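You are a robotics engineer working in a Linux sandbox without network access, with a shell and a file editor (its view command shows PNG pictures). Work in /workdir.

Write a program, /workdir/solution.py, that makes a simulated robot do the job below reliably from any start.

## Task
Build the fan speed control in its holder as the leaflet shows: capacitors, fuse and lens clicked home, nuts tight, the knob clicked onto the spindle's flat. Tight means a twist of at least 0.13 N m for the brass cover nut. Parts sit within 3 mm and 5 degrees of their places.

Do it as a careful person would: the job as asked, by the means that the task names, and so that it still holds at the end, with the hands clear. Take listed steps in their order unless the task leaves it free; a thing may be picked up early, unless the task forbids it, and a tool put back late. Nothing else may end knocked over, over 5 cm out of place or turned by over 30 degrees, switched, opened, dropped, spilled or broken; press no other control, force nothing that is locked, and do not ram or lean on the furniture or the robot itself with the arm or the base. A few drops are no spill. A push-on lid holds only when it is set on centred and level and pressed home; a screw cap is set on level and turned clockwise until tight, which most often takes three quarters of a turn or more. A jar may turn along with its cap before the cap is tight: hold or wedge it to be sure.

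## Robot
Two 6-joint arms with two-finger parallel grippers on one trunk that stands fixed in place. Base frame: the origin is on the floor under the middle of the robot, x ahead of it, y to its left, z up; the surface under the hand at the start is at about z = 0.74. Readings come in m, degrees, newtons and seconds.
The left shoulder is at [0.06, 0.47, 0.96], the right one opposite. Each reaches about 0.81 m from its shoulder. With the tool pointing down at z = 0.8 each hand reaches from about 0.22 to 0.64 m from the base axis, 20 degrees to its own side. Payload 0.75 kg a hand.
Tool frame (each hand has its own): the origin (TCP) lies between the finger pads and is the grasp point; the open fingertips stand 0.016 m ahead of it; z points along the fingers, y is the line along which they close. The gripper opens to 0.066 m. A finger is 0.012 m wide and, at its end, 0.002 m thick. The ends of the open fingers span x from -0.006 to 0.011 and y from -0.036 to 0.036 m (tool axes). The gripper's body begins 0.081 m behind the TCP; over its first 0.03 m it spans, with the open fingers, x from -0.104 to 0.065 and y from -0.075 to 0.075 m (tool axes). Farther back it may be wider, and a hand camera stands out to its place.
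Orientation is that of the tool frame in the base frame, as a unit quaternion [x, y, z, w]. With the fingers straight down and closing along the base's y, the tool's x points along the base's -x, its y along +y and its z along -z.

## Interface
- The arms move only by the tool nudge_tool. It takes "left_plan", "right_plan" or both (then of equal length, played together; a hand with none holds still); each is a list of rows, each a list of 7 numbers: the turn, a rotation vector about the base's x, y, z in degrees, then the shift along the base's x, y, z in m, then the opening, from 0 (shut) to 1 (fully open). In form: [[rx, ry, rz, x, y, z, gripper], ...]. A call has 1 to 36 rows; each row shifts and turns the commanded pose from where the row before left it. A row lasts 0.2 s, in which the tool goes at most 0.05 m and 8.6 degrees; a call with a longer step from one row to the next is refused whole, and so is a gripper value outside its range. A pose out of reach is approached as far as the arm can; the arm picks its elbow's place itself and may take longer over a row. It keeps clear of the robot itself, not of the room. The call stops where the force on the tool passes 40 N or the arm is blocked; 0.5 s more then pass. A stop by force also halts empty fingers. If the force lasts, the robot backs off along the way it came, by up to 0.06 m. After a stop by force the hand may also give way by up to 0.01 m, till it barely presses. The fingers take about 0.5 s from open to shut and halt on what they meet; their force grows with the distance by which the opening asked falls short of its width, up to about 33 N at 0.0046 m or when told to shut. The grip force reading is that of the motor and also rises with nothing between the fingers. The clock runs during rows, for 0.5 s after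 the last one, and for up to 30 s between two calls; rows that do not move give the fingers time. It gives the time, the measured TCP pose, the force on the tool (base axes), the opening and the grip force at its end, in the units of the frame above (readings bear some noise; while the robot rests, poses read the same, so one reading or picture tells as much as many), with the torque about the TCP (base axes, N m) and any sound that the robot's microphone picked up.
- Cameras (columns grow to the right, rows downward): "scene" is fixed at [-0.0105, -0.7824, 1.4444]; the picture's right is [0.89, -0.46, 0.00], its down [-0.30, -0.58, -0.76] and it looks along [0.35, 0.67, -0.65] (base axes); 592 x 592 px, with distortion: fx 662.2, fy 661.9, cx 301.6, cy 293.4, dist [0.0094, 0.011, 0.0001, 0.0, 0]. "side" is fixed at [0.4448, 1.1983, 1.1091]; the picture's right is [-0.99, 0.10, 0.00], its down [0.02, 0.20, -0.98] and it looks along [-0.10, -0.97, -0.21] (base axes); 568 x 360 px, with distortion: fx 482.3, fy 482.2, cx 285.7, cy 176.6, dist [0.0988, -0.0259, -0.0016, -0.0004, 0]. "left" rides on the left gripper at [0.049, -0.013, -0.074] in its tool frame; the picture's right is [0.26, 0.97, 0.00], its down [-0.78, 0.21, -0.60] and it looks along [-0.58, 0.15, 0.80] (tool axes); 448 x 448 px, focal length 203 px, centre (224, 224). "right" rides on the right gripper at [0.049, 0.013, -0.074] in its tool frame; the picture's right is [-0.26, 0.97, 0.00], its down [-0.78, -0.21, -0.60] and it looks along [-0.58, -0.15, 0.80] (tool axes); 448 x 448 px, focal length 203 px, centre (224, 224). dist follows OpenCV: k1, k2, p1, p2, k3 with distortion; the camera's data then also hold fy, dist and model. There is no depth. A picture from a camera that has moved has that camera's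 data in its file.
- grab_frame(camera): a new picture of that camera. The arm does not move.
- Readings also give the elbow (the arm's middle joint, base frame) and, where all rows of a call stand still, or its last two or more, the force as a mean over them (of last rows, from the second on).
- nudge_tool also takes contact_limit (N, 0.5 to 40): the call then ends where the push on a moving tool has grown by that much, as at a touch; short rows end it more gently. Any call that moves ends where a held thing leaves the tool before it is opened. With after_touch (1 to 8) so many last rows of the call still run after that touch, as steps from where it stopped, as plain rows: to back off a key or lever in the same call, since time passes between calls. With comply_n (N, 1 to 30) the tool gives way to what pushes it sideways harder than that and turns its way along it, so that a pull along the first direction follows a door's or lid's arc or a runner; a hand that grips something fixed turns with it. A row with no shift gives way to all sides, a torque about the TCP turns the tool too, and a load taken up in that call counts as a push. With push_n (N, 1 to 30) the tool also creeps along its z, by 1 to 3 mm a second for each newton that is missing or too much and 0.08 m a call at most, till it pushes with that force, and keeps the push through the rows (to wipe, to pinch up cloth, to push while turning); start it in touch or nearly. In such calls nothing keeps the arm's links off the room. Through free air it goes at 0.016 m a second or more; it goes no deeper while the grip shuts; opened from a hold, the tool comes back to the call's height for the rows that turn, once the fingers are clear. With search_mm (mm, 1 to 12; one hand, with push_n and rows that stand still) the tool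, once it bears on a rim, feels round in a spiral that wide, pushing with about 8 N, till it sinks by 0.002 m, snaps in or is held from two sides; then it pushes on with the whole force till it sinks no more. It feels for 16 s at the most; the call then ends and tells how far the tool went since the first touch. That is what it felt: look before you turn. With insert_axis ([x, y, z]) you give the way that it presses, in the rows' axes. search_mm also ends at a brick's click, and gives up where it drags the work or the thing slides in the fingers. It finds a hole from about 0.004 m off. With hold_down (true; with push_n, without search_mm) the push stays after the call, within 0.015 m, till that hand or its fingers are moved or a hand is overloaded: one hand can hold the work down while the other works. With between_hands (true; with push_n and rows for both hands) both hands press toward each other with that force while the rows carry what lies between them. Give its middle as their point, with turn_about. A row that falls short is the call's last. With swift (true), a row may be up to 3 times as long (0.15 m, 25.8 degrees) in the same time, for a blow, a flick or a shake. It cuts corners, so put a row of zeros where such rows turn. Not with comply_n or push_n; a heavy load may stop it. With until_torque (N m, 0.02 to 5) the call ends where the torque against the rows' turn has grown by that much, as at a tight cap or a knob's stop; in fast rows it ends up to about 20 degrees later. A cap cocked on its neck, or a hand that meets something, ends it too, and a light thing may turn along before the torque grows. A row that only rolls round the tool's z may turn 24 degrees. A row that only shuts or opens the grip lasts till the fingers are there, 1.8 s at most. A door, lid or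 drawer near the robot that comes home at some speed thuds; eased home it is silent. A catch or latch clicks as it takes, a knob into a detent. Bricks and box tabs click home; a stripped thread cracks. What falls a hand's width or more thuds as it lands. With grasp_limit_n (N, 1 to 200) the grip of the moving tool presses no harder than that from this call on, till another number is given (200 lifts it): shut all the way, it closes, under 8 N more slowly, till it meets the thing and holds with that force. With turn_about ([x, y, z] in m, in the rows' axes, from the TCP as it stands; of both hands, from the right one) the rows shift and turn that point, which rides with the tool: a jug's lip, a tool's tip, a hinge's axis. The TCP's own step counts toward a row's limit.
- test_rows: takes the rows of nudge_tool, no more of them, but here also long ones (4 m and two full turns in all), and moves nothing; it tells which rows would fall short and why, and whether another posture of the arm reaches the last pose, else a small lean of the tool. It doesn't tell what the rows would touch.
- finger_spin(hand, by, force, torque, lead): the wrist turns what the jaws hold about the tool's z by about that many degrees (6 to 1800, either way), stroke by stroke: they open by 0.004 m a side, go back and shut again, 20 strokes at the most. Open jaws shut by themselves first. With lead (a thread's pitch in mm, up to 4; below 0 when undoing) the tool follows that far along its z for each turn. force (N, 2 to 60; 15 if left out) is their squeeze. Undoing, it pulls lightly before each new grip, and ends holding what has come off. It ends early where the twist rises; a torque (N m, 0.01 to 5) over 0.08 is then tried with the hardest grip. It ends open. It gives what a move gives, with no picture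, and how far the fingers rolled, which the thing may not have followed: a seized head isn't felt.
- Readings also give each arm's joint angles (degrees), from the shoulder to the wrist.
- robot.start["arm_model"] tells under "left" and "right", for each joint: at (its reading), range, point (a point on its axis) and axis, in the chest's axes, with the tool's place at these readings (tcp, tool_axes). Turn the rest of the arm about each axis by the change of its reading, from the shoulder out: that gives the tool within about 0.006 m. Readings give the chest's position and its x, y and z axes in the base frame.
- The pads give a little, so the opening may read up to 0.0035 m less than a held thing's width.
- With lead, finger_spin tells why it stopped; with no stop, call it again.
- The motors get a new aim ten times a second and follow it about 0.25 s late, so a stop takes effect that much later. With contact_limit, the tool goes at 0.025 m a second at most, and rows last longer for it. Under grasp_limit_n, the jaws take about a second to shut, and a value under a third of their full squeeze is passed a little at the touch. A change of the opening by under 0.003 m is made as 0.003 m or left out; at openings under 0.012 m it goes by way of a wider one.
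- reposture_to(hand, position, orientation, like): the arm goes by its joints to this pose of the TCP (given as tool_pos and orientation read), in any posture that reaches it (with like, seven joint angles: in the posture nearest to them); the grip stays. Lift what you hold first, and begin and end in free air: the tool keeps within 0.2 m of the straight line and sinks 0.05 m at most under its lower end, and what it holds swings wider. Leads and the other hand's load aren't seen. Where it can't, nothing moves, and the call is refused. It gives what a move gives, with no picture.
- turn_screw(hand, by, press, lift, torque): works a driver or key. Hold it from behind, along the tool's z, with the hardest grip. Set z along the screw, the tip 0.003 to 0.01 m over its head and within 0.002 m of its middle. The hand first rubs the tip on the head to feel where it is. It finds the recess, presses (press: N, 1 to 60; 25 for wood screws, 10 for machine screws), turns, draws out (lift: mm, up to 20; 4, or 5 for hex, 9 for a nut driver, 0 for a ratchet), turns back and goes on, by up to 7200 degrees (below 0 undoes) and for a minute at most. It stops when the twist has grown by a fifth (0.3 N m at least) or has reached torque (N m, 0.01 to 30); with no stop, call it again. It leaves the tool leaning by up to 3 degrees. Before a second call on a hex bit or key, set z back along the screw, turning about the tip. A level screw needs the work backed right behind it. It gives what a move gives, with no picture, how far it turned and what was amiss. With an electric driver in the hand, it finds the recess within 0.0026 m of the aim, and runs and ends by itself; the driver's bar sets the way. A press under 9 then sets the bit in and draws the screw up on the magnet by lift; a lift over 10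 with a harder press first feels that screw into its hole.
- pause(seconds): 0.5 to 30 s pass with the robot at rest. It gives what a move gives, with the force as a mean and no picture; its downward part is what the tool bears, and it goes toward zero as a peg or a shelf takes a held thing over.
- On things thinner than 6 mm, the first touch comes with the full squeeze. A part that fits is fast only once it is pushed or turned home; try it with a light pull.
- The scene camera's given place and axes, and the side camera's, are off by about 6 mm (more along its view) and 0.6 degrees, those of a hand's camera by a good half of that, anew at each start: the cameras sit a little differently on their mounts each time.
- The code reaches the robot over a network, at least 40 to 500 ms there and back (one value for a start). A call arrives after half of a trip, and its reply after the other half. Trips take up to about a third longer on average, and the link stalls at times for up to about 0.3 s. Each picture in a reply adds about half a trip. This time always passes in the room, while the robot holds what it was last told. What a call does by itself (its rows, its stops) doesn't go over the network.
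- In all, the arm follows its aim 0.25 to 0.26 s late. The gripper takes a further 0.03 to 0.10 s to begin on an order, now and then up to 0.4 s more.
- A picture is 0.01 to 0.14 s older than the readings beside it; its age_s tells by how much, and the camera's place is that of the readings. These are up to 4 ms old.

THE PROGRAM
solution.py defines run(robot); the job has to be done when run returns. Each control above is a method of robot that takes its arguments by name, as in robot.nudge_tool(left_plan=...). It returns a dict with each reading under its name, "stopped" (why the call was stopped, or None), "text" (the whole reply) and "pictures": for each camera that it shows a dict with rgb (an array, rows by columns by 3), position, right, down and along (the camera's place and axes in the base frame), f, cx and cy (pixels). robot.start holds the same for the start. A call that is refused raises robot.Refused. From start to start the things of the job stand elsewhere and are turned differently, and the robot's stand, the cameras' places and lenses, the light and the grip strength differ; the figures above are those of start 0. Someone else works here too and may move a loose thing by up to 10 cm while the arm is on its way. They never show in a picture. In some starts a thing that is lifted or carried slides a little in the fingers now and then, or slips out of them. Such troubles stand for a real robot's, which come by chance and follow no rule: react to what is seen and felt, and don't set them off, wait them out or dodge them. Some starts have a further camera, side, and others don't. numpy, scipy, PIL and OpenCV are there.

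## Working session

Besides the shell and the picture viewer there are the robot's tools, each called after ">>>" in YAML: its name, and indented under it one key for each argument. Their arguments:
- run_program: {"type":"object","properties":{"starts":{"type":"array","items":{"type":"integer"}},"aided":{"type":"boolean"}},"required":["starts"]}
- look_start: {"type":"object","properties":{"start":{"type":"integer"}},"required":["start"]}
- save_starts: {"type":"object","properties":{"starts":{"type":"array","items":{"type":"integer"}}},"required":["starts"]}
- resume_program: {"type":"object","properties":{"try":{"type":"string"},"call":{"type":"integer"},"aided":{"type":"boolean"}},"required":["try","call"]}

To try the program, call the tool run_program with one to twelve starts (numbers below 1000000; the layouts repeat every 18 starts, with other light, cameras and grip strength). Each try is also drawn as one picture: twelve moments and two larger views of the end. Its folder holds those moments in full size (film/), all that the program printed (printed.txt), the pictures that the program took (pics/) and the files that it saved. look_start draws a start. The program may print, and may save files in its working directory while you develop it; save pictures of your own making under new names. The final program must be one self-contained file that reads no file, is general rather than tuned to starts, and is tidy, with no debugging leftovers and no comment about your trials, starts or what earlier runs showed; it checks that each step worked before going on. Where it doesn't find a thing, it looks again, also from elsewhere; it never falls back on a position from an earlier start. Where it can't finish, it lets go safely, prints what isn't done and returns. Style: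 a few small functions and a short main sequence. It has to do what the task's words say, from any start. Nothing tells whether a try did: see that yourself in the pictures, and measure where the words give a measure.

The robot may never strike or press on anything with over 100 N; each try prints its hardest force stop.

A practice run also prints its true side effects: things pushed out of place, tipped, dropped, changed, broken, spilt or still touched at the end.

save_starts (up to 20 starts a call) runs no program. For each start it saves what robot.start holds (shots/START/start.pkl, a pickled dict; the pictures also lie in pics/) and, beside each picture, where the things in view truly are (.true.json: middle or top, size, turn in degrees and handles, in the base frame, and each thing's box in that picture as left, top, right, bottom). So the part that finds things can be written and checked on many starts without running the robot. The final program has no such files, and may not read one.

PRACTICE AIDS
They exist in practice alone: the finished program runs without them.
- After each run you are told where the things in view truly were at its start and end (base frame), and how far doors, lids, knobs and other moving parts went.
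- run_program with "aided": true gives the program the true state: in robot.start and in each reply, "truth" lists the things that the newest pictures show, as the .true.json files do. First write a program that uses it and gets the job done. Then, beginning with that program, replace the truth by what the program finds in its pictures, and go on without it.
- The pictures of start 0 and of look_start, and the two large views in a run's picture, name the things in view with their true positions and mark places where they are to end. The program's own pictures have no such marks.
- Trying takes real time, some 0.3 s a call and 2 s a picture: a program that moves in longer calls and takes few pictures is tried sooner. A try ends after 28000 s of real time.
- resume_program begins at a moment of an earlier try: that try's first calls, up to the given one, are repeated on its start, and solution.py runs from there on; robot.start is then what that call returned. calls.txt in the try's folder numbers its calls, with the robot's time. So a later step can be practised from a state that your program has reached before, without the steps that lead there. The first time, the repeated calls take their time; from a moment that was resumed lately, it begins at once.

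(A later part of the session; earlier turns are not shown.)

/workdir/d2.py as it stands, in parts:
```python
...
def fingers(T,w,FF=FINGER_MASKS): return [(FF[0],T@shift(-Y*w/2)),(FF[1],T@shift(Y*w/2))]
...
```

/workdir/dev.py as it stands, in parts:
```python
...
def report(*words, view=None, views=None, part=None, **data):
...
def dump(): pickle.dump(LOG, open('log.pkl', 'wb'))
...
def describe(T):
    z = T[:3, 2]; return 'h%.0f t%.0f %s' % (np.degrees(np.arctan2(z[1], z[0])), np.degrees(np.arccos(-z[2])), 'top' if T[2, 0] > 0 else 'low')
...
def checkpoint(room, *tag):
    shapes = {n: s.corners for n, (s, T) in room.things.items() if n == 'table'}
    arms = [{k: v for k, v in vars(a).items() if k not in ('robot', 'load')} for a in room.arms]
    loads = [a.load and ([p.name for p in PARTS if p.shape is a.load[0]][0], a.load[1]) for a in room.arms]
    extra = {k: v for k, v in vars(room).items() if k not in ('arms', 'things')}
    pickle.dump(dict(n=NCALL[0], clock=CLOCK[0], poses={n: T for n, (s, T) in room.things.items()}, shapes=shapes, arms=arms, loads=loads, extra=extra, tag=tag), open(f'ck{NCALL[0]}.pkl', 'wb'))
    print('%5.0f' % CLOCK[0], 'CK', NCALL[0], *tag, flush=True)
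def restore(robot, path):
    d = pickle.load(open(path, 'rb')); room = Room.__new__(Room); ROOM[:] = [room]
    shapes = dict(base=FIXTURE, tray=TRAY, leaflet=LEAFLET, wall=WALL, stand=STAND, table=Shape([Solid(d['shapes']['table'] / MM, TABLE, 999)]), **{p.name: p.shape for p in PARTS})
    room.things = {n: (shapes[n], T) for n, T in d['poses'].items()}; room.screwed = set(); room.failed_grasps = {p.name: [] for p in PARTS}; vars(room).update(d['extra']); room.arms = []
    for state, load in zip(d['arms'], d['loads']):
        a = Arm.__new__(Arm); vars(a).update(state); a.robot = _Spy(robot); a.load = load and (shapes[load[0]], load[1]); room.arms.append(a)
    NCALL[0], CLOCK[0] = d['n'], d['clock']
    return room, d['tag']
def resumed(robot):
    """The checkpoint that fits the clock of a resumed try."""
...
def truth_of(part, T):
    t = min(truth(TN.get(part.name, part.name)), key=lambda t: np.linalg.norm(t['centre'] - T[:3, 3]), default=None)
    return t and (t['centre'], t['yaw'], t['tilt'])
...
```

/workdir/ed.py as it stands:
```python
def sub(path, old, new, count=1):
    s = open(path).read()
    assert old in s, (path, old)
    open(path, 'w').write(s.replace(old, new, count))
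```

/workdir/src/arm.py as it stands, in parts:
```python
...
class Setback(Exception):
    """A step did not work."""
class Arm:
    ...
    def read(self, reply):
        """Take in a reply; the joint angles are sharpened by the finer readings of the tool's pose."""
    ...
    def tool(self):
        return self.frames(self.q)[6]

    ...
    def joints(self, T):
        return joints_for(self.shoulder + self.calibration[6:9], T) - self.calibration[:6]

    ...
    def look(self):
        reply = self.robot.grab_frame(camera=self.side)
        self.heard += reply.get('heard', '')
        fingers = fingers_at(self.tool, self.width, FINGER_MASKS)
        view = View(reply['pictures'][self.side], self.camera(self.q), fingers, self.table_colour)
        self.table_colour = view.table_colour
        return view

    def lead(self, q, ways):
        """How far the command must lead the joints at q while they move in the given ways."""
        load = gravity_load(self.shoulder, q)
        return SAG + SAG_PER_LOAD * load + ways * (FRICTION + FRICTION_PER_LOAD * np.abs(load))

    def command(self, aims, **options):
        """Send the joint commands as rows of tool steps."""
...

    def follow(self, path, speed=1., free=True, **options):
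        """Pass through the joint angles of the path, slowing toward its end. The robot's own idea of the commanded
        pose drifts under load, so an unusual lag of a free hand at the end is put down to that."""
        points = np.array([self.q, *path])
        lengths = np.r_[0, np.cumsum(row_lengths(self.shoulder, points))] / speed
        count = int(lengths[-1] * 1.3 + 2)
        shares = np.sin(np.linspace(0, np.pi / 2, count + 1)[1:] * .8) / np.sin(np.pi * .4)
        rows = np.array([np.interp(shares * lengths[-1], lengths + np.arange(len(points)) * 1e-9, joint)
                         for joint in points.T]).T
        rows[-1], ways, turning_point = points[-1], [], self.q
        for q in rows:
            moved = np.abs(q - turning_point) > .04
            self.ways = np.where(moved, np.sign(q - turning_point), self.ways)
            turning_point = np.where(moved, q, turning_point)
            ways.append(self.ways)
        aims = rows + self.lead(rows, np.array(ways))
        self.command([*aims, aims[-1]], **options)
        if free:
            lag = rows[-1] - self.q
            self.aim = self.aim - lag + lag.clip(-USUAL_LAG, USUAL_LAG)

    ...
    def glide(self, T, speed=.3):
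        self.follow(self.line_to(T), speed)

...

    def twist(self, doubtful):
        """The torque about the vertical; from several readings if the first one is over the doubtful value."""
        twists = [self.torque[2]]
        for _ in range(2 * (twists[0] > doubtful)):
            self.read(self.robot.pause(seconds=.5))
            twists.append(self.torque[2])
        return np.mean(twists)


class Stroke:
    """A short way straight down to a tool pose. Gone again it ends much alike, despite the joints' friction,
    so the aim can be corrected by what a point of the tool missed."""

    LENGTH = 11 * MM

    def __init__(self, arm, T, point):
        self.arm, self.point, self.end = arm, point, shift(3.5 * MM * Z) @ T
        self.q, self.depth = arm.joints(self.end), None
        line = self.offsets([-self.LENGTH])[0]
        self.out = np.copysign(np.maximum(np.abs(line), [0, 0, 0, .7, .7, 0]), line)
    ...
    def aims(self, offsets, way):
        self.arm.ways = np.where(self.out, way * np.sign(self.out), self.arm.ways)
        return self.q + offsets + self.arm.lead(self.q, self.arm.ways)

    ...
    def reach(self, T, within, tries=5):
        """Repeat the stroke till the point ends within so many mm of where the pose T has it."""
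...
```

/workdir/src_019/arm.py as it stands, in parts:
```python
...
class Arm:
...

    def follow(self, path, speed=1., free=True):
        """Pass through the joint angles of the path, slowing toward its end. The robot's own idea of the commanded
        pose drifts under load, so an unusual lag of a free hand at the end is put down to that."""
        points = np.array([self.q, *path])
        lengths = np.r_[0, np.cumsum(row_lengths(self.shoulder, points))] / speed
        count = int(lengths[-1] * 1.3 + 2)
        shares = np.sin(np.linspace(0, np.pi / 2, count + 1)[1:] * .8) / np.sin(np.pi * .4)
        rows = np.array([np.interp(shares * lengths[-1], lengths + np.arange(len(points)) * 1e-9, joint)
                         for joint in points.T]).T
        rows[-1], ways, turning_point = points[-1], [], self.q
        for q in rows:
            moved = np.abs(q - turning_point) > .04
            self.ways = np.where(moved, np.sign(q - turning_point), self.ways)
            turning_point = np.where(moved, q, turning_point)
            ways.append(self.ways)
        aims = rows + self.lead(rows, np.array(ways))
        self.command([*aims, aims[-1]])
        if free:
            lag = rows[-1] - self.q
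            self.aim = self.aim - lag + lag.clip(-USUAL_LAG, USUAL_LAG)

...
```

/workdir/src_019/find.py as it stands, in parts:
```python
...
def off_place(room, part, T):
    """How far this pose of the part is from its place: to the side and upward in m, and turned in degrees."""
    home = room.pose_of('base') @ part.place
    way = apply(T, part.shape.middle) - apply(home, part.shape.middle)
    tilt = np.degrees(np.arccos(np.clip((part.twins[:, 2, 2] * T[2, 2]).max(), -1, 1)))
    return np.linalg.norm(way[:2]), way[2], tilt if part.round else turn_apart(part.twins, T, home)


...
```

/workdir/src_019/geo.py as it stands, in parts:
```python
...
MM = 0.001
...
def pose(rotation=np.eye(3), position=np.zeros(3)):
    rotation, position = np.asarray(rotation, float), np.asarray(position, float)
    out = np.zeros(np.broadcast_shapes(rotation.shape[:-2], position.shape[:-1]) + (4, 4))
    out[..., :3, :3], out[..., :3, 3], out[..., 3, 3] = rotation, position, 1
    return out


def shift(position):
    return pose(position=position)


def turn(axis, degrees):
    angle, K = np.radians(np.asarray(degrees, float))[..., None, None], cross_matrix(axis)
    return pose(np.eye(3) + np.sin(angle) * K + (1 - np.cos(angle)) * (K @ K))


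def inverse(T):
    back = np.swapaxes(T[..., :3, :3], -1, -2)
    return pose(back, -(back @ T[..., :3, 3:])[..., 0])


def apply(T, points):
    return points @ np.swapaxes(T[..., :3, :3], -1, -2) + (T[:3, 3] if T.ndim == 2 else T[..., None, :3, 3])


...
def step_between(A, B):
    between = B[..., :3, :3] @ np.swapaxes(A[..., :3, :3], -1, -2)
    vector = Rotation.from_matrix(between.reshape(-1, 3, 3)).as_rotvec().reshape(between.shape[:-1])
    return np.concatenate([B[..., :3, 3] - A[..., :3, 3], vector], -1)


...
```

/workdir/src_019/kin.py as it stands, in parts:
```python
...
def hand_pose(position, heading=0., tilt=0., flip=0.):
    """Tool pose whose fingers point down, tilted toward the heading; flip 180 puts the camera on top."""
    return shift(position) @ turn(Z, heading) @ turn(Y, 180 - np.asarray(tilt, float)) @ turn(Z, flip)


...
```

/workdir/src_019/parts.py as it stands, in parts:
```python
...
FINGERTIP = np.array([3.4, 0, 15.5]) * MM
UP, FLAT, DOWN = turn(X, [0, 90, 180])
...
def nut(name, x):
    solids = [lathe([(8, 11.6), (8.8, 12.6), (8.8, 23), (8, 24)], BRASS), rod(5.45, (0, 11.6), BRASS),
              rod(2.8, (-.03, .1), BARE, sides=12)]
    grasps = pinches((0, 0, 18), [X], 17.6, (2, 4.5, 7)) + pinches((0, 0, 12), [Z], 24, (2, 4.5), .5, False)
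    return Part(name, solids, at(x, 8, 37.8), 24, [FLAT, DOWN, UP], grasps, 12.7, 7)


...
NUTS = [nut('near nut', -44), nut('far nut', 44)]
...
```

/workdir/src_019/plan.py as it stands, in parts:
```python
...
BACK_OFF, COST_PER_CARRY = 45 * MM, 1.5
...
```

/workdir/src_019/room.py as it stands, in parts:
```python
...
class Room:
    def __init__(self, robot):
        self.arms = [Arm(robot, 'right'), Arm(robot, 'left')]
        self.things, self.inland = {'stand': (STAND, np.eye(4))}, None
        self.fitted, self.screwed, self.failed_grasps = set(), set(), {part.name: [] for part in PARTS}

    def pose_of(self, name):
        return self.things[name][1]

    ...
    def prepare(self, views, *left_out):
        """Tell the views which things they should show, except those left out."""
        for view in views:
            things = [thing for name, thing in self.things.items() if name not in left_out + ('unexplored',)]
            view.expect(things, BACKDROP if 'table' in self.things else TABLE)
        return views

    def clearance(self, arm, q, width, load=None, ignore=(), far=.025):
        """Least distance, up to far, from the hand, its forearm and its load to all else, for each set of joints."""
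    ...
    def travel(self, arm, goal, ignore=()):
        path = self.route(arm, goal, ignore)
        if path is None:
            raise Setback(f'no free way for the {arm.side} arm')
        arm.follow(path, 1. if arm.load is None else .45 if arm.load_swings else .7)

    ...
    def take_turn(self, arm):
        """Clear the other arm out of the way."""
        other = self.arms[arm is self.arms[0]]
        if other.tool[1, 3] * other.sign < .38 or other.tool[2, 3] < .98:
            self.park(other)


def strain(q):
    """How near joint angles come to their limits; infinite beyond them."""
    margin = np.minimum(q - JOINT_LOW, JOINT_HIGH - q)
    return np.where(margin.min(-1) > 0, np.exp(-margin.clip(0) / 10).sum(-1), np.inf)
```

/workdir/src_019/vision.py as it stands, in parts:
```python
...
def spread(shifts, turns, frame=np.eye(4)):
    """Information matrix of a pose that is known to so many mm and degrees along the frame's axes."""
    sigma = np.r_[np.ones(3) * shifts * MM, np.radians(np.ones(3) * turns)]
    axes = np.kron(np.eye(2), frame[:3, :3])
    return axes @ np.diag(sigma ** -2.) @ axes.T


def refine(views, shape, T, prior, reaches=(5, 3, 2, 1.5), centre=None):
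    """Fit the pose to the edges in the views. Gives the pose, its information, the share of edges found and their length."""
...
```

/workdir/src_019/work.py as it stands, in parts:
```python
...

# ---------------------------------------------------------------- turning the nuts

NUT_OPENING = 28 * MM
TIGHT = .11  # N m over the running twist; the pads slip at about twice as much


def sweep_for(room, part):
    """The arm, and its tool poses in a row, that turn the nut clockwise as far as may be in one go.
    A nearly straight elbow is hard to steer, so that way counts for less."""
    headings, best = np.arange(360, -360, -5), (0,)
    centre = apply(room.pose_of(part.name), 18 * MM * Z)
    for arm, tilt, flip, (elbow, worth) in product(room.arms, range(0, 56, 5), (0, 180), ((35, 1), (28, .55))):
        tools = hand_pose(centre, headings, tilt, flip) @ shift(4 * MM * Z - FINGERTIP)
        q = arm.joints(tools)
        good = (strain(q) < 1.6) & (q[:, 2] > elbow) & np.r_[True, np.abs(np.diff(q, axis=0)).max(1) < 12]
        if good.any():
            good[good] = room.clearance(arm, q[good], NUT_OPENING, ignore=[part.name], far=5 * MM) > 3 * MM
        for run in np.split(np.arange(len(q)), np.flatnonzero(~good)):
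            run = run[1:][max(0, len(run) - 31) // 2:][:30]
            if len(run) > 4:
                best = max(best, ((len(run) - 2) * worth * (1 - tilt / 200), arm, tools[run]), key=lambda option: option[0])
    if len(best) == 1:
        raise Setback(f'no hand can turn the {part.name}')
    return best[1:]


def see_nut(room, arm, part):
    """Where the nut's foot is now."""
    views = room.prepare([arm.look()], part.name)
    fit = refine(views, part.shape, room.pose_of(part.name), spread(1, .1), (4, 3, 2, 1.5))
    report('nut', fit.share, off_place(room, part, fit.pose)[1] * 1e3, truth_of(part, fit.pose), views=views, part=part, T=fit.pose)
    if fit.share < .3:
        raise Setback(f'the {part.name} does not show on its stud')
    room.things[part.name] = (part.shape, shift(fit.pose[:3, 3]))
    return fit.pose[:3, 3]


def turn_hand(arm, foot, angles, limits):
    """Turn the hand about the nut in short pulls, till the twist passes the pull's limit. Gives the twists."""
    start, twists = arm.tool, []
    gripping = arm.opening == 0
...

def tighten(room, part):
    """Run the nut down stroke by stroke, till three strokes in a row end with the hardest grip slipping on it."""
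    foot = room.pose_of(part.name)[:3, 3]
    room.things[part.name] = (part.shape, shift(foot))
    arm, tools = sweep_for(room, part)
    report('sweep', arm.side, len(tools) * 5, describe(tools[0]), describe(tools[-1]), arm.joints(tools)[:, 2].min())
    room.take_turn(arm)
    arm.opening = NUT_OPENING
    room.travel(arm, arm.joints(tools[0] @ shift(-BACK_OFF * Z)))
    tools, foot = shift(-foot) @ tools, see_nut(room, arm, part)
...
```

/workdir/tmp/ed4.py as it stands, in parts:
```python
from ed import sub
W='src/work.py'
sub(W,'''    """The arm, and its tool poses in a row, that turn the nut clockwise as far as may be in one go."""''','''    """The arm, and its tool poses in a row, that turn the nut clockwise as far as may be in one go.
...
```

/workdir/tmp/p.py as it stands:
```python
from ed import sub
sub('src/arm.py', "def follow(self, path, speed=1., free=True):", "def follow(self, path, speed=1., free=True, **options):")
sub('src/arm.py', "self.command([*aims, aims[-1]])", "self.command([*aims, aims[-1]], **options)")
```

```bash
cd /workdir; cat tmp/n4.py; ./py tmp/n4.py 2>&1 | cut -c1-260 | tail -32
```

```text
import pickle,sys,numpy as np
for run in sys.argv[1:]:
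    L=pickle.load(open(f'runs/{run}/log.pkl','rb'))
    seq={}
    for e in L:
        if e['kind']=='report' and e['tag']=='nut' and e['words'][3]:
            seq.setdefault(round(e['T'][0,3]*25),[]).append(e['words'][3][1])
    for k,y in seq.items():
        d=-((np.diff(y)+180)%360-180); print(run,k,'total %.0f'%d.sum(),np.int32(d[max(0,np.argmax((np.abs(d)<6)&(np.arange(len(d))>8))-3):]).tolist())
```

```bash
cd /workdir; ./py tmp/n4.py 019_start{1,2,5,6,11,14,17} 2>&1 | cut -c1-200;  grep -v -E "stroke|assembly|resumed|^ *$" runs/023_start2/printed.txt | cut -c1-150 | sed 's/  */ /g' | head -32; grep turned runs/019_start6/printed.txt | cut -c1-70 | sed -n '8,24p'
```

```text
019_start1 13 total 2194 [127, 126, 111, 1, 4]
019_start1 15 total 2202 [63, 54, 7, 1, 1, 2, 1, 1, 1, 1, 1, 0, 2, 1, 1, 0]
019_start2 12 total 2200 [146, 128, 10, 2, 3, 2, 2, 2, 1]
019_start2 14 total 2214 [95, 92, 24, 2, 2, 1, 1, 1, 1, 1, 0, 1, 1, 1, 0, 1, 1, 0, 0, 0, 1, 1, 0, 1, 1, 0, 1, 1, 0, 1, 1, 0]
019_start5 11 total 2204 [144, 143, 21, 3, 3, 1, 2, 1, 1, 2, 1, 1]
019_start5 13 total 2189 [0, 146, 146, 147, 147, 147, 144, 143, 146, 147, 146, 144, 142, 143, 148, 147, 6]
Traceback (most recent call last):
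  File "/workdir/tmp/n4.py", line 9, in <module>
    d=-((np.diff(y)+180)%360-180); print(run,k,'total %.0f'%d.sum(),np.int32(d[max(0,np.argmax((np.abs(d)<6)&(np.arange(len(d))>8))-3):]).tolist())
                                                                                     ~~~~~~~~~^^^^^^^^^^^^^^^^^^^^^^^^^^^^^^^^^^^^^
ValueError: attempt to get argmax of an empty sequence
[-45.65 64.51 27.06 -1.84 89. -2.46] [-45.65 64.53 23.58 -1.84 92.45 -2.46]
 2840 nut 0.64 -1.18 ([0.471, 0.039, 0.81], 170.0, 0)
ABRUPT 0 [0.07 0.07 0.11 0.09] [-0.86 -0.76 -0.76 -0.76] [-6.8 6. 0.7] 170.0
ABRUPT 0 [0.09 0.1 0.07 0.09] [-1. -0.81 -0.81 -0.81] [ 9.5 -11.3 -2.3] 170.0
ABRUPT 1 [0.19 0.2 0.16 0.17] [-1.24 -1.06 -1. -1. ] [ 6.9 -7.7 3.4] 170.0
ABRUPT 1 [0.22 0.18 0.16 0.19] [-1.29 -1.23 -1.23 -1.23] [-7.4 6.5 2.9] 170.0
ABRUPT 1 [0.11 0.1 0.09 0.1 ] [-0.88 -0.66 -0.65 -0.66] [-10.3 9. -5.5] 152.0
 new key fingers rolled 26.0
 2922 STOPPED the twist at the wrist rose to the torque asked for
 2931 STOPPED the jaws are shut, and hold nothing
 2952 STOPPED the jaws are shut, and hold nothing
UNDO [-0.19 -0.13] [0.58 0.42] 155.0
UNDO [-0.29 -0.19] [0.61 0.24] 155.0
UNDO [-0.34 -0.16] [0.73 0.41] 156.0
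REDO [0.16] [-1.04] 154.0
REDO [0.24] [-1.08] 154.0
REDO [0.24] [-0.93] 153.0
REDO [0.15] [-0.38] 153.0
REDO [0.2] [-0.93] 153.0
REDO [0.22] [-0.99] 153.0
REDO [0.1] [-0.42] 154.0
REDO [0.02] [-0.46] 155.0
 new key stopped in row 1 (left hand) the held thing left the tool; the commanded pose is now the measured one
 2990 STOPPED stopped in row 1 (left hand): the held thing left the tool; the commanded pose is now the measured one
Traceback (most recent call last):
 File "solution.py", line 2083, in run
 print('REDO', *more(arm, *abrupt(arm, foot, -7, 1), 0), nutyaw(arm, part, foot), flush=True)
 ~~~~~~^^^^^^^^^^^^^^^^^^
 File "solution.py", line 2050, in abrupt
 arm.command(q + arm.lead(q, arm.ways))
 ~~~~~~~~~~~^^^^^^^^^^^^^^^^^^^^^^^^^^^
 File "solution.py", line 1991, in _cm
 1730 turned 16.3 [0.09 0.1  0.09 0.11 0.11] [0.18 0.2  0.21 0.21 0.18
```

```bash
cd /workdir; cat > x_nut.py <<'E'

def nutyaw(arm, part, foot):
    arm.robot.grab_frame(camera=arm.side); return truth_of(part, shift(foot))[1]
def pull(arm, foot, start, a, b, rows):
    q = arm.joints(shift(foot) @ turn(Z, np.linspace(a, b, rows + 1)[1:]) @ shift(-foot) @ start)
    d = q[-1] - arm.q; arm.ways = np.where(np.abs(d) > .04, np.sign(d), arm.ways)
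    arm.command(q + arm.lead(q, arm.ways))
    return arm.torque[2] + np.cross(arm.tool[:3, 3] - foot, arm.force)[2]
def run(robot):
    room, tag = resumed(robot)
    try:
        part = NUTS[0]; arm = room.arms[1]
        foot = room.pose_of(part.name)[:3, 3]
        at_ = lambda depth, h=-25, x=3.4: hand_pose(foot + 18 * MM * Z, h, 30) @ shift(depth * MM * Z - np.array([x, 0, 15.5]) * MM)
        room.take_turn(arm); arm.opening = NUT_OPENING
        room.travel(arm, arm.joints(at_(4) @ shift(-BACK_OFF * Z)))
        foot = see_nut(room, arm, part); print(arm.joints(at_(4)), arm.joints(at_(16)), nutyaw(arm, part, foot))
        for grip, depth in ((0, 4), (1, 4), (1, 4), (0, 13), (1, 13), (1, 14.5), (1, 16), (0, 14), (1, 16), (1, 16), (1, 16), (1, 4), (1, 16), (1, 16), (1, 16), (0, 14), (1, 16), (1, 16), (1, 16), (1, 16), (1, 4), (0, 4)):
            T = at_(depth)
            Stroke(arm, T, FINGERTIP).reach(T, (1.3, 1.3, 1.), 4)
            if grip: arm.grip(0)
            start = arm.tool
            w = arm.width * 1e3; c = apply(inverse(arm.tool), foot + 18 * MM * Z) * 1e3
            ms = [pull(arm, foot, start, -12 * k, -12 * k - 12, 2) for k in range(4)]
            print('PULL', grip, 'depth', depth, 'w %.1f %.1f' % (w, arm.width * 1e3), c.round(1), np.array(ms), 'Fz %.0f' % arm.force[2], (apply(inverse(arm.tool), foot + 18 * MM * Z) * 1e3).round(1), 'turned %.1f' % np.degrees(step_between(start, arm.tool)[5]), 'yaw', nutyaw(arm, part, foot), flush=True)
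            arm.grip(NUT_OPENING); arm.glide(shift(5 * MM * Z) @ arm.tool); arm.follow(arm.joints(shift(5 * MM * Z) @ np.array([at_(depth, h) for h in (-60, -45, -35, -25)])))
    except Exception: traceback.print_exc(file=__import__('sys').stdout)
    dump(); print(' ' * 2500)
E
./mk dev.py x_nut.py
```

```text
2069 solution.py
```

>>> resume_program:
  try: "019_start2"
  call: 1028
  aided: true

```text
start 2: the program ran to its end; ended at 3382 s after 285 calls; force stops 0; side effects: none; picture: runs/026_start2/film.png
truly, at the start (base frame, m): white contact disc middle [0.401, -0.059, 0.744], turned -154.0 degrees; wiper spindle middle [0.398, -0.123, 0.769], turned 37.0 degrees; pressure spring middle [0.503, -0.377, 0.748], turned 73.0 degrees; cream cover middle [0.516, 0.289, 0.763], turned -93.0 degrees; red film capacitor middle [0.374, 0.15, 0.745], turned -137.0 degrees; yellow film capacitor middle [0.436, -0.388, 0.746], turned 21.0 degrees; blue film capacitor middle [0.356, -0.34, 0.747], turned 91.0 degrees; porcelain fuse carrier middle [0.5, -0.14, 0.758], turned -153.0 degrees; brass cover nut middle [0.425, 0.01, 0.749], turned 41.0 degrees; brass cover nut middle [0.58, -0.123, 0.749], turned -22.0 degrees; red lamp lens middle [0.404, -0.236, 0.747], turned -100.0 degrees; black pointer knob middle [0.571, -0.377, 0.749], turned 36.0 degrees; speed control base middle [0.515, 0.03, 0.779], turned -90.0 degrees; speed control parts board middle [0.49, -0.235, 0.751], turned -90.0 degrees; speed control leaflet middle [0.671, 0.03, 0.887], turned -90.0 degrees
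truly, at the end (base frame, m): wiper spindle middle [0.522, -0.007, 0.791], turned -86.0 degrees; cream cover middle [0.514, 0.031, 0.783], turned -91.0 degrees; brass cover nut middle [0.559, 0.038, 0.815], turned -100.0 degrees; brass cover nut middle [0.471, 0.039, 0.81], turned -42.0 degrees; red lamp lens middle [0.404, -0.236, 0.747], turned -100.0 degrees; black pointer knob middle [0.571, -0.377, 0.749], turned 36.0 degrees; speed control base middle [0.515, 0.03, 0.779], turned -91.0 degrees; speed control leaflet middle [0.675, 0.03, 0.887], turned -89.0 degrees; speed control parts board middle [0.489, -0.235, 0.751], turned -90.0 degrees
```

```bash
cd /workdir; grep -v -E "stroke|assembly|resumed|^ *$" runs/026_start2/printed.txt | cut -c1-175 | sed 's/  */ /g'
```

```text
 2835 nut 0.65 0.04 ([0.471, 0.039, 0.81], 170.0, 0)
[-49.69 40.82 78.64 19.88 35.43 -41.61] [-49.41 42.84 77.01 19.9 34.97 -41.46] 170.0
PULL 0 depth 4 w 27.8 27.8 [ 3.3 -0.6 11.7] [0.06 0.03 0.08 0.07] Fz 1 [ 2.3 1.1 11.3] turned -47.4 yaw 170.0
PULL 1 depth 4 w 16.3 16.6 [ 2.7 0.1 11.1] [0.21 0.09 0.33 0.23] Fz 3 [ 2.7 0.3 11.4] turned -47.4 yaw 169.0
PULL 1 depth 4 w 16.3 16.6 [ 2.4 0.4 11.4] [0.26 0.11 0.33 0.21] Fz 2 [ 2. 0.2 12.1] turned -47.4 yaw 168.0
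PULL 0 depth 13 w 27.8 27.8 [6.6 0.9 4.3] [ 0.08 0.05 0.05 -0.01] Fz 1 [8.1 2.1 4.2] turned -47.5 yaw 168.0
PULL 1 depth 13 w 16.3 13.3 [ 6.9 -0.1 4.2] [0.25 0.18 0.15 0.19] Fz -3 [11.8 0.1 3.8] turned -47.2 yaw 167.0
PULL 1 depth 14.5 w 16.3 16.6 [ 2.9 -0.1 2. ] [0.24 0.11 0.28 0.17] Fz 1 [2.9 0.3 2.2] turned -47.3 yaw 166.0
PULL 1 depth 16 w 14.4 14.4 [ 2.7 0. -0.9] [0.1 0.1 0.17 0.17] Fz 2 [ 3.1 0.1 -1. ] turned -47.5 yaw 120.0
PULL 0 depth 14 w 28.5 28.5 [ 3.2 -0. 1.7] [ 0.05 -0.03 0.04 0.02] Fz 1 [4.2 2.8 1.2] turned -47.7 yaw 120.0
PULL 1 depth 16 w 14.8 14.4 [ 2.9 -0.1 -0.9] [0.12 0.19 0.2 0.23] Fz 2 [ 3. 0.2 -1.2] turned -47.0 yaw 78.0
PULL 1 depth 16 w 14.4 14.4 [ 4.2 -0.1 -0.6] [0.31 0.28 0.31 0.32] Fz 0 [ 4.2 0.3 -1.4] turned -46.9 yaw 79.0
PULL 1 depth 16 w 14.4 14.4 [ 3.1 0.7 -1. ] [0.22 0.19 0.28 0.32] Fz 1 [ 3.5 0.1 -1.6] turned -47.2 yaw 38.0
PULL 1 depth 4 w 16.6 16.3 [ 3.1 0.5 10.8] [0.26 0.2 0.1 0.31] Fz 2 [ 3.4 0.4 11. ] turned -46.9 yaw 38.0
PULL 1 depth 16 w 15.2 14.4 [ 1.9 -0.2 -0.8] [0.27 0.11 0.23 0.3 ] Fz 0 [ 2.5 0.1 -1.2] turned -47.3 yaw 7.0
PULL 1 depth 16 w 15.2 14.4 [ 3.6 -0.3 -0.2] [0.31 0.39 0.25 0.29] Fz 0 [ 3. 0.3 -1. ] turned -47.1 yaw 8.0
PULL 1 depth 16 w 14.8 14.4 [ 3.5 -0. -0.8] [0.31 0.26 0.28 0.27] Fz 2 [ 3.3 0.3 -1.4] turned -47.2 yaw 6.0
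PULL 0 depth 14 w 28.5 28.5 [2.6 0.5 1.2] [0.11 0.08 0.01 0.02] Fz 2 [ 1.9 3.2 -0.6] turned -47.9 yaw 13.0
PULL 1 depth 16 w 15.2 14.8 [ 1.7 0.7 -0.7] [0.23 0.26 0.22 0.31] Fz 2 [ 2.5 0.2 -1.1] turned -47.2 yaw -18.0
PULL 1 depth 16 w 14.8 14.4 [ 2.5 -0.3 -0.4] [0.27 0.22 0.21 0.35] Fz 2 [ 4.1 0.3 -1.5] turned -47.3 yaw -32.0
PULL 1 depth 16 w 15.2 14.4 [ 3.2 -0.1 -0.2] [0.3 0.37 0.24 0.28] Fz -0 [ 4.1 0.4 -1.4] turned -47.2 yaw -35.0
PULL 1 depth 16 w 14.4 14.4 [ 2.9 0.3 -1.5] [0.35 0.23 0.22 0.33] Fz 1 [ 3.9 0.5 -2. ] turned -47.2 yaw -42.0
PULL 1 depth 4 w 16.3 16.6 [ 3.7 0.9 10.6] [0.29 0.17 0.23 0.19] Fz 2 [ 3.1 0.6 11.2] turned -47.3 yaw -42.0
PULL 0 depth 4 w 27.8 27.8 [ 3.4 0.4 11.2] [0.08 0.05 0.05 0.05] Fz 2 [ 5.6 2.8 10.8] turned -47.5 yaw -42.0
```

```bash
cd /workdir; for s in 1 2 5 6 10 11 14 17; do echo -n "$s: "; grep turned runs/019_start$s/printed.txt | awk '$3<20{print $3}' | sort -n | uniq -c | awk '{printf "%s×%s ",$2,$1}'; echo; done; cat ed.py
cat > tmp/p1.py <<'E'
from ed import sub
import re
sub('arm', "def follow(self, path, speed=1., free=True, **options):", "def follow(self, path, speed=1., free=True):")
sub('arm', "self.command([*aims, aims[-1]], **options)", "self.command([*aims, aims[-1]])")
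s=open('src/arm.py').read()
a=s.index("\n    def twist(self, doubtful):"); b=s.index("\n\nclass Stroke:")
s=s[:a]+'''
    def swing(self, point, angles, speed):
        """Turn the gripping hand through these angles about the vertical at the point."""
        self.follow(self.joints(turn_at(point, angles) @ self.tool), speed, free=False)

    def pull(self, point, poses):
        """Go to the poses without slowing; gives the twist that is then felt about the vertical at the point."""
        q = self.joints(poses)
        self.ways = np.where(np.abs(q[-1] - self.q) > .04, np.sign(q[-1] - self.q), self.ways)
        self.command(q + self.lead(q, self.ways))
        return self.torque[2] + np.cross(self.tool[:3, 3] - point, self.force)[2]
'''+s[b:]
open('src/arm.py','w').write(s)
sub('geo', '''def inverse(T):''', '''def turn_at(point, degrees):
    """A turn about the vertical at the point."""
    return shift(point) @ turn(Z, degrees) @ shift(-point)


def inverse(T):''')
s=open('src/work.py').read()
a=s.index("# ---------------------------------------------------------------- turning the nuts")
s=s[:a]+'''# ---------------------------------------------------------------- turning the nuts

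NUT_OPENING, NUT_HEAD = 28 * MM, 18 * MM * Z
THREAD = 2250  # degrees that the hand turns to run a nut down, with what is lost in each stroke
TIGHT = .16  # N m, with a margin for the error of the reading
FULL_GRIP = 13.8 * MM, 15.7 * MM  # the opening when the nut's head lies on the soft pads


def sweep_for(room, part, depth, steps):
    """The arm, and up to so many tool poses 5 degrees apart, that turn the nut clockwise with the fingertips this
    far past its head's middle. A nearly straight elbow is hard to steer, so that way counts for less."""
    headings, best = np.arange(360, -360, -5), (0,)
    centre = apply(room.pose_of(part.name), NUT_HEAD)
    for arm, tilt, flip, (elbow, worth) in product(room.arms, range(0, 56, 5), (0, 180), ((48, 1.1), (35, 1), (28, .55))):
        tools = hand_pose(centre, headings, tilt, flip) @ shift(depth * Z - FINGERTIP)
        q = arm.joints(tools)
        good = (strain(q) < 1.6) & (q[:, 2] > elbow) & np.r_[True, np.abs(np.diff(q, axis=0)).max(1) < 12]
        if good.any():
            raised = arm.joints(shift(depth / 4 * Z) @ tools[good])
            good[good] = room.clearance(arm, raised, NUT_OPENING, ignore=[part.name], far=5 * MM) > 3 * MM
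        for run in np.split(np.arange(len(q)), np.flatnonzero(~good)):
            run = run[1:][max(0, len(run) - steps - 1) // 2:][:steps]
            if len(run) > 4:
                best = max(best, ((len(run) - 2) * worth * (1 - tilt / 200), arm, tools[run]), key=lambda option: option[0])
    if len(best) == 1:
        raise Setback(f'no hand can turn the {part.name}')
    return best[1:]


def come_to_nut(room, part, depth, steps):
    """Bring a hand before the nut; gives the arm and the poses of its sweep, reckoned from the nut's foot."""
    foot = room.pose_of(part.name)[:3, 3]
    room.things[part.name] = (part.shape, shift(foot))
    arm, tools = sweep_for(room, part, depth, steps)
    report('sweep', arm.side, len(tools) * 5, describe(tools[0]), describe(tools[-1]), arm.joints(tools)[:, 2].min())
    room.take_turn(arm)
    arm.opening = NUT_OPENING
    room.travel(arm, arm.joints(tools[0] @ shift(-BACK_OFF * Z)))
    return arm, shift(-foot) @ tools


def see_nut(room, arm, part):
    """Where the nut's foot is now."""
    views = room.prepare([arm.look()], part.name)
    fit = refine(views, part.shape, room.pose_of(part.name), spread(1, .1), (4, 3, 2, 1.5))
    report('nut', fit.share, off_place(room, part, fit.pose)[1] * 1e3, truth_of(part, fit.pose), views=views, part=part, T=fit.pose)
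    if fit.share < .3:
        raise Setback(f'the {part.name} does not show on its stud')
    room.things[part.name] = (part.shape, shift(fit.pose[:3, 3]))
    return fit.pose[:3, 3]


def run_down(room, part):
    """Spin the nut down with the fingertips, which slip on it once it bears."""
    is_down = lambda: room.screwed.get(part.name, 0) > THREAD and off_place(room, part, room.pose_of(part.name))[1] < 2.5 * MM
    if is_down():
        return
    arm, tools = come_to_nut(room, part, 4 * MM, 30)
    angles, lag = -5. * np.arange(1, len(tools)), np.zeros(3)
    for count in range(int(1.4 * THREAD / -angles[-1])):
        foot = see_nut(room, arm, part)
        if is_down():
            return arm.glide(arm.tool @ shift(-BACK_OFF * Z), .25)
        tool = shift(foot) @ tools[0]
        miss = apply(tool, FINGERTIP) - apply(arm.tool, FINGERTIP)
        lag += .5 * miss.clip(-4 * MM, 4 * MM) if count else 0
        if np.linalg.norm(miss) > 4 * MM:
            Stroke(arm, tool, FINGERTIP).reach(tool, (1.5, 1.5, 2))
        arm.grip(0)
        arm.follow(arm.joints(shift(-3 * MM * Z) @ turn_at(foot, angles) @ arm.tool), .9, free=False)
        room.screwed[part.name] = room.screwed.get(part.name, 0) - angles[-1]
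        report('turned', arm.width * 1e3, room.screwed[part.name], apply(inverse(arm.tool), foot + NUT_HEAD) * 1e3)
        arm.grip(NUT_OPENING)
        arm.follow(arm.joints(shift(foot + lag) @ tools[::-1]))
    raise Setback(f'the {part.name} does not run down')


def tighten(room, part):
    """Turn the nut on with the full grip, till the twist is TIGHT more than that of the same strokes with open fingers."""
    arm, tools = come_to_nut(room, part, 16.5 * MM, 10)
    pulls = np.linspace(0, 5 - 5 * len(tools), 9)[1:].reshape(4, 2)
    idle, twists = [], [0]
    for count in range(18):
        foot = see_nut(room, arm, part)
        Stroke(arm, shift(foot) @ tools[0], FINGERTIP).reach(shift(foot) @ tools[0], (1.3, 1.3, 1), 6)
        arm.grip(0 if count > 1 else NUT_OPENING)
        start = arm.tool
        each = [arm.pull(foot, turn_at(foot, angles) @ start) for angles in pulls]
        twist = np.mean(each)
        report('twist', arm.width * 1e3, np.array(each), twist - np.mean(idle or 0), apply(inverse(start), foot + NUT_HEAD) * 1e3, apply(inverse(arm.tool), foot + NUT_HEAD) * 1e3, arm.force)
        if count <= 1:
            idle.append(twist)
        elif arm.width > FULL_GRIP[1]:
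            tools = tools @ shift(MM * Z)
        elif arm.width > FULL_GRIP[0]:
            twists.append(twist - np.mean(idle))
        arm.grip(NUT_OPENING)
        arm.glide(shift(9 * MM * Z) @ arm.tool)
        if np.mean(twists[-2:]) > TIGHT:
            print(f'The {part.name} takes a twist of {np.mean(twists[-2:]):.2f} N m.')
            see_nut(room, arm, part)
            return arm.glide(arm.tool @ shift(-BACK_OFF * Z), .25)
        arm.follow(arm.joints(shift(foot + 9 * MM * Z) @ tools[::-1]))
    raise Setback(f'the {part.name} does not come tight')
'''
open('src/work.py','w').write(s)
sub('room', "self.fitted, self.screwed, self.failed_grasps = set(), set(), {", "self.fitted, self.screwed, self.failed_grasps = set(), {}, {")
sub('main', "        tighten(room, part)\n", "        run_down(room, part)\n        checkpoint(room, 'down', part.name)\n        tighten(room, part)\n")
sub('parts', "[FLAT, DOWN, UP], grasps, 12.7, 7)", "[FLAT, DOWN, UP], grasps, 12.7, 9.5)")
s=open('dev.py').read()
s=s.replace("vars(room).update(d['extra']); room.arms = []", "vars(room).update(d['extra']); room.arms = []; room.screwed = room.screwed if isinstance(room.screwed, dict) else {n: 2300 for n in room.screwed}")
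open('dev.py','w').write(s)
E
./py tmp/p1.py
```

```text
1: 16.1×2 16.2×48 16.4×9 16.5×11 
2: 16.3×38 16.6×37 
5: 16.4×15 16.6×15 16.7×13 
6: 16.0×1 16.2×3 16.3×22 16.5×12 16.7×3 
10: 16.2×3 16.3×6 16.4×2 16.6×7 
11: 16.3×34 16.6×47 
14: 16.2×19 16.3×33 16.5×5 
17: 16.0×1 16.2×22 16.3×10 16.5×19 16.6×1 
def sub(path, old, new, count=1):
    s = open(path).read()
    assert old in s, (path, old)
    open(path, 'w').write(s.replace(old, new, count))Traceback (most recent call last):
  File "/workdir/tmp/p1.py", line 3, in <module>
    sub('arm', "def follow(self, path, speed=1., free=True, **options):", "def follow(self, path, speed=1., free=True):")
    ~~~^^^^^^^^^^^^^^^^^^^^^^^^^^^^^^^^^^^^^^^^^^^^^^^^^^^^^^^^^^^^^^^^^^^^^^^^^^^^^^^^^^^^^^^^^^^^^^^^^^^^^^^^^^^^^^^^^^
  File "/workdir/ed.py", line 2, in sub
    s = open(path).read()
        ~~~~^^^^^^
FileNotFoundError: [Errno 2] No such file or directory: 'arm'
```

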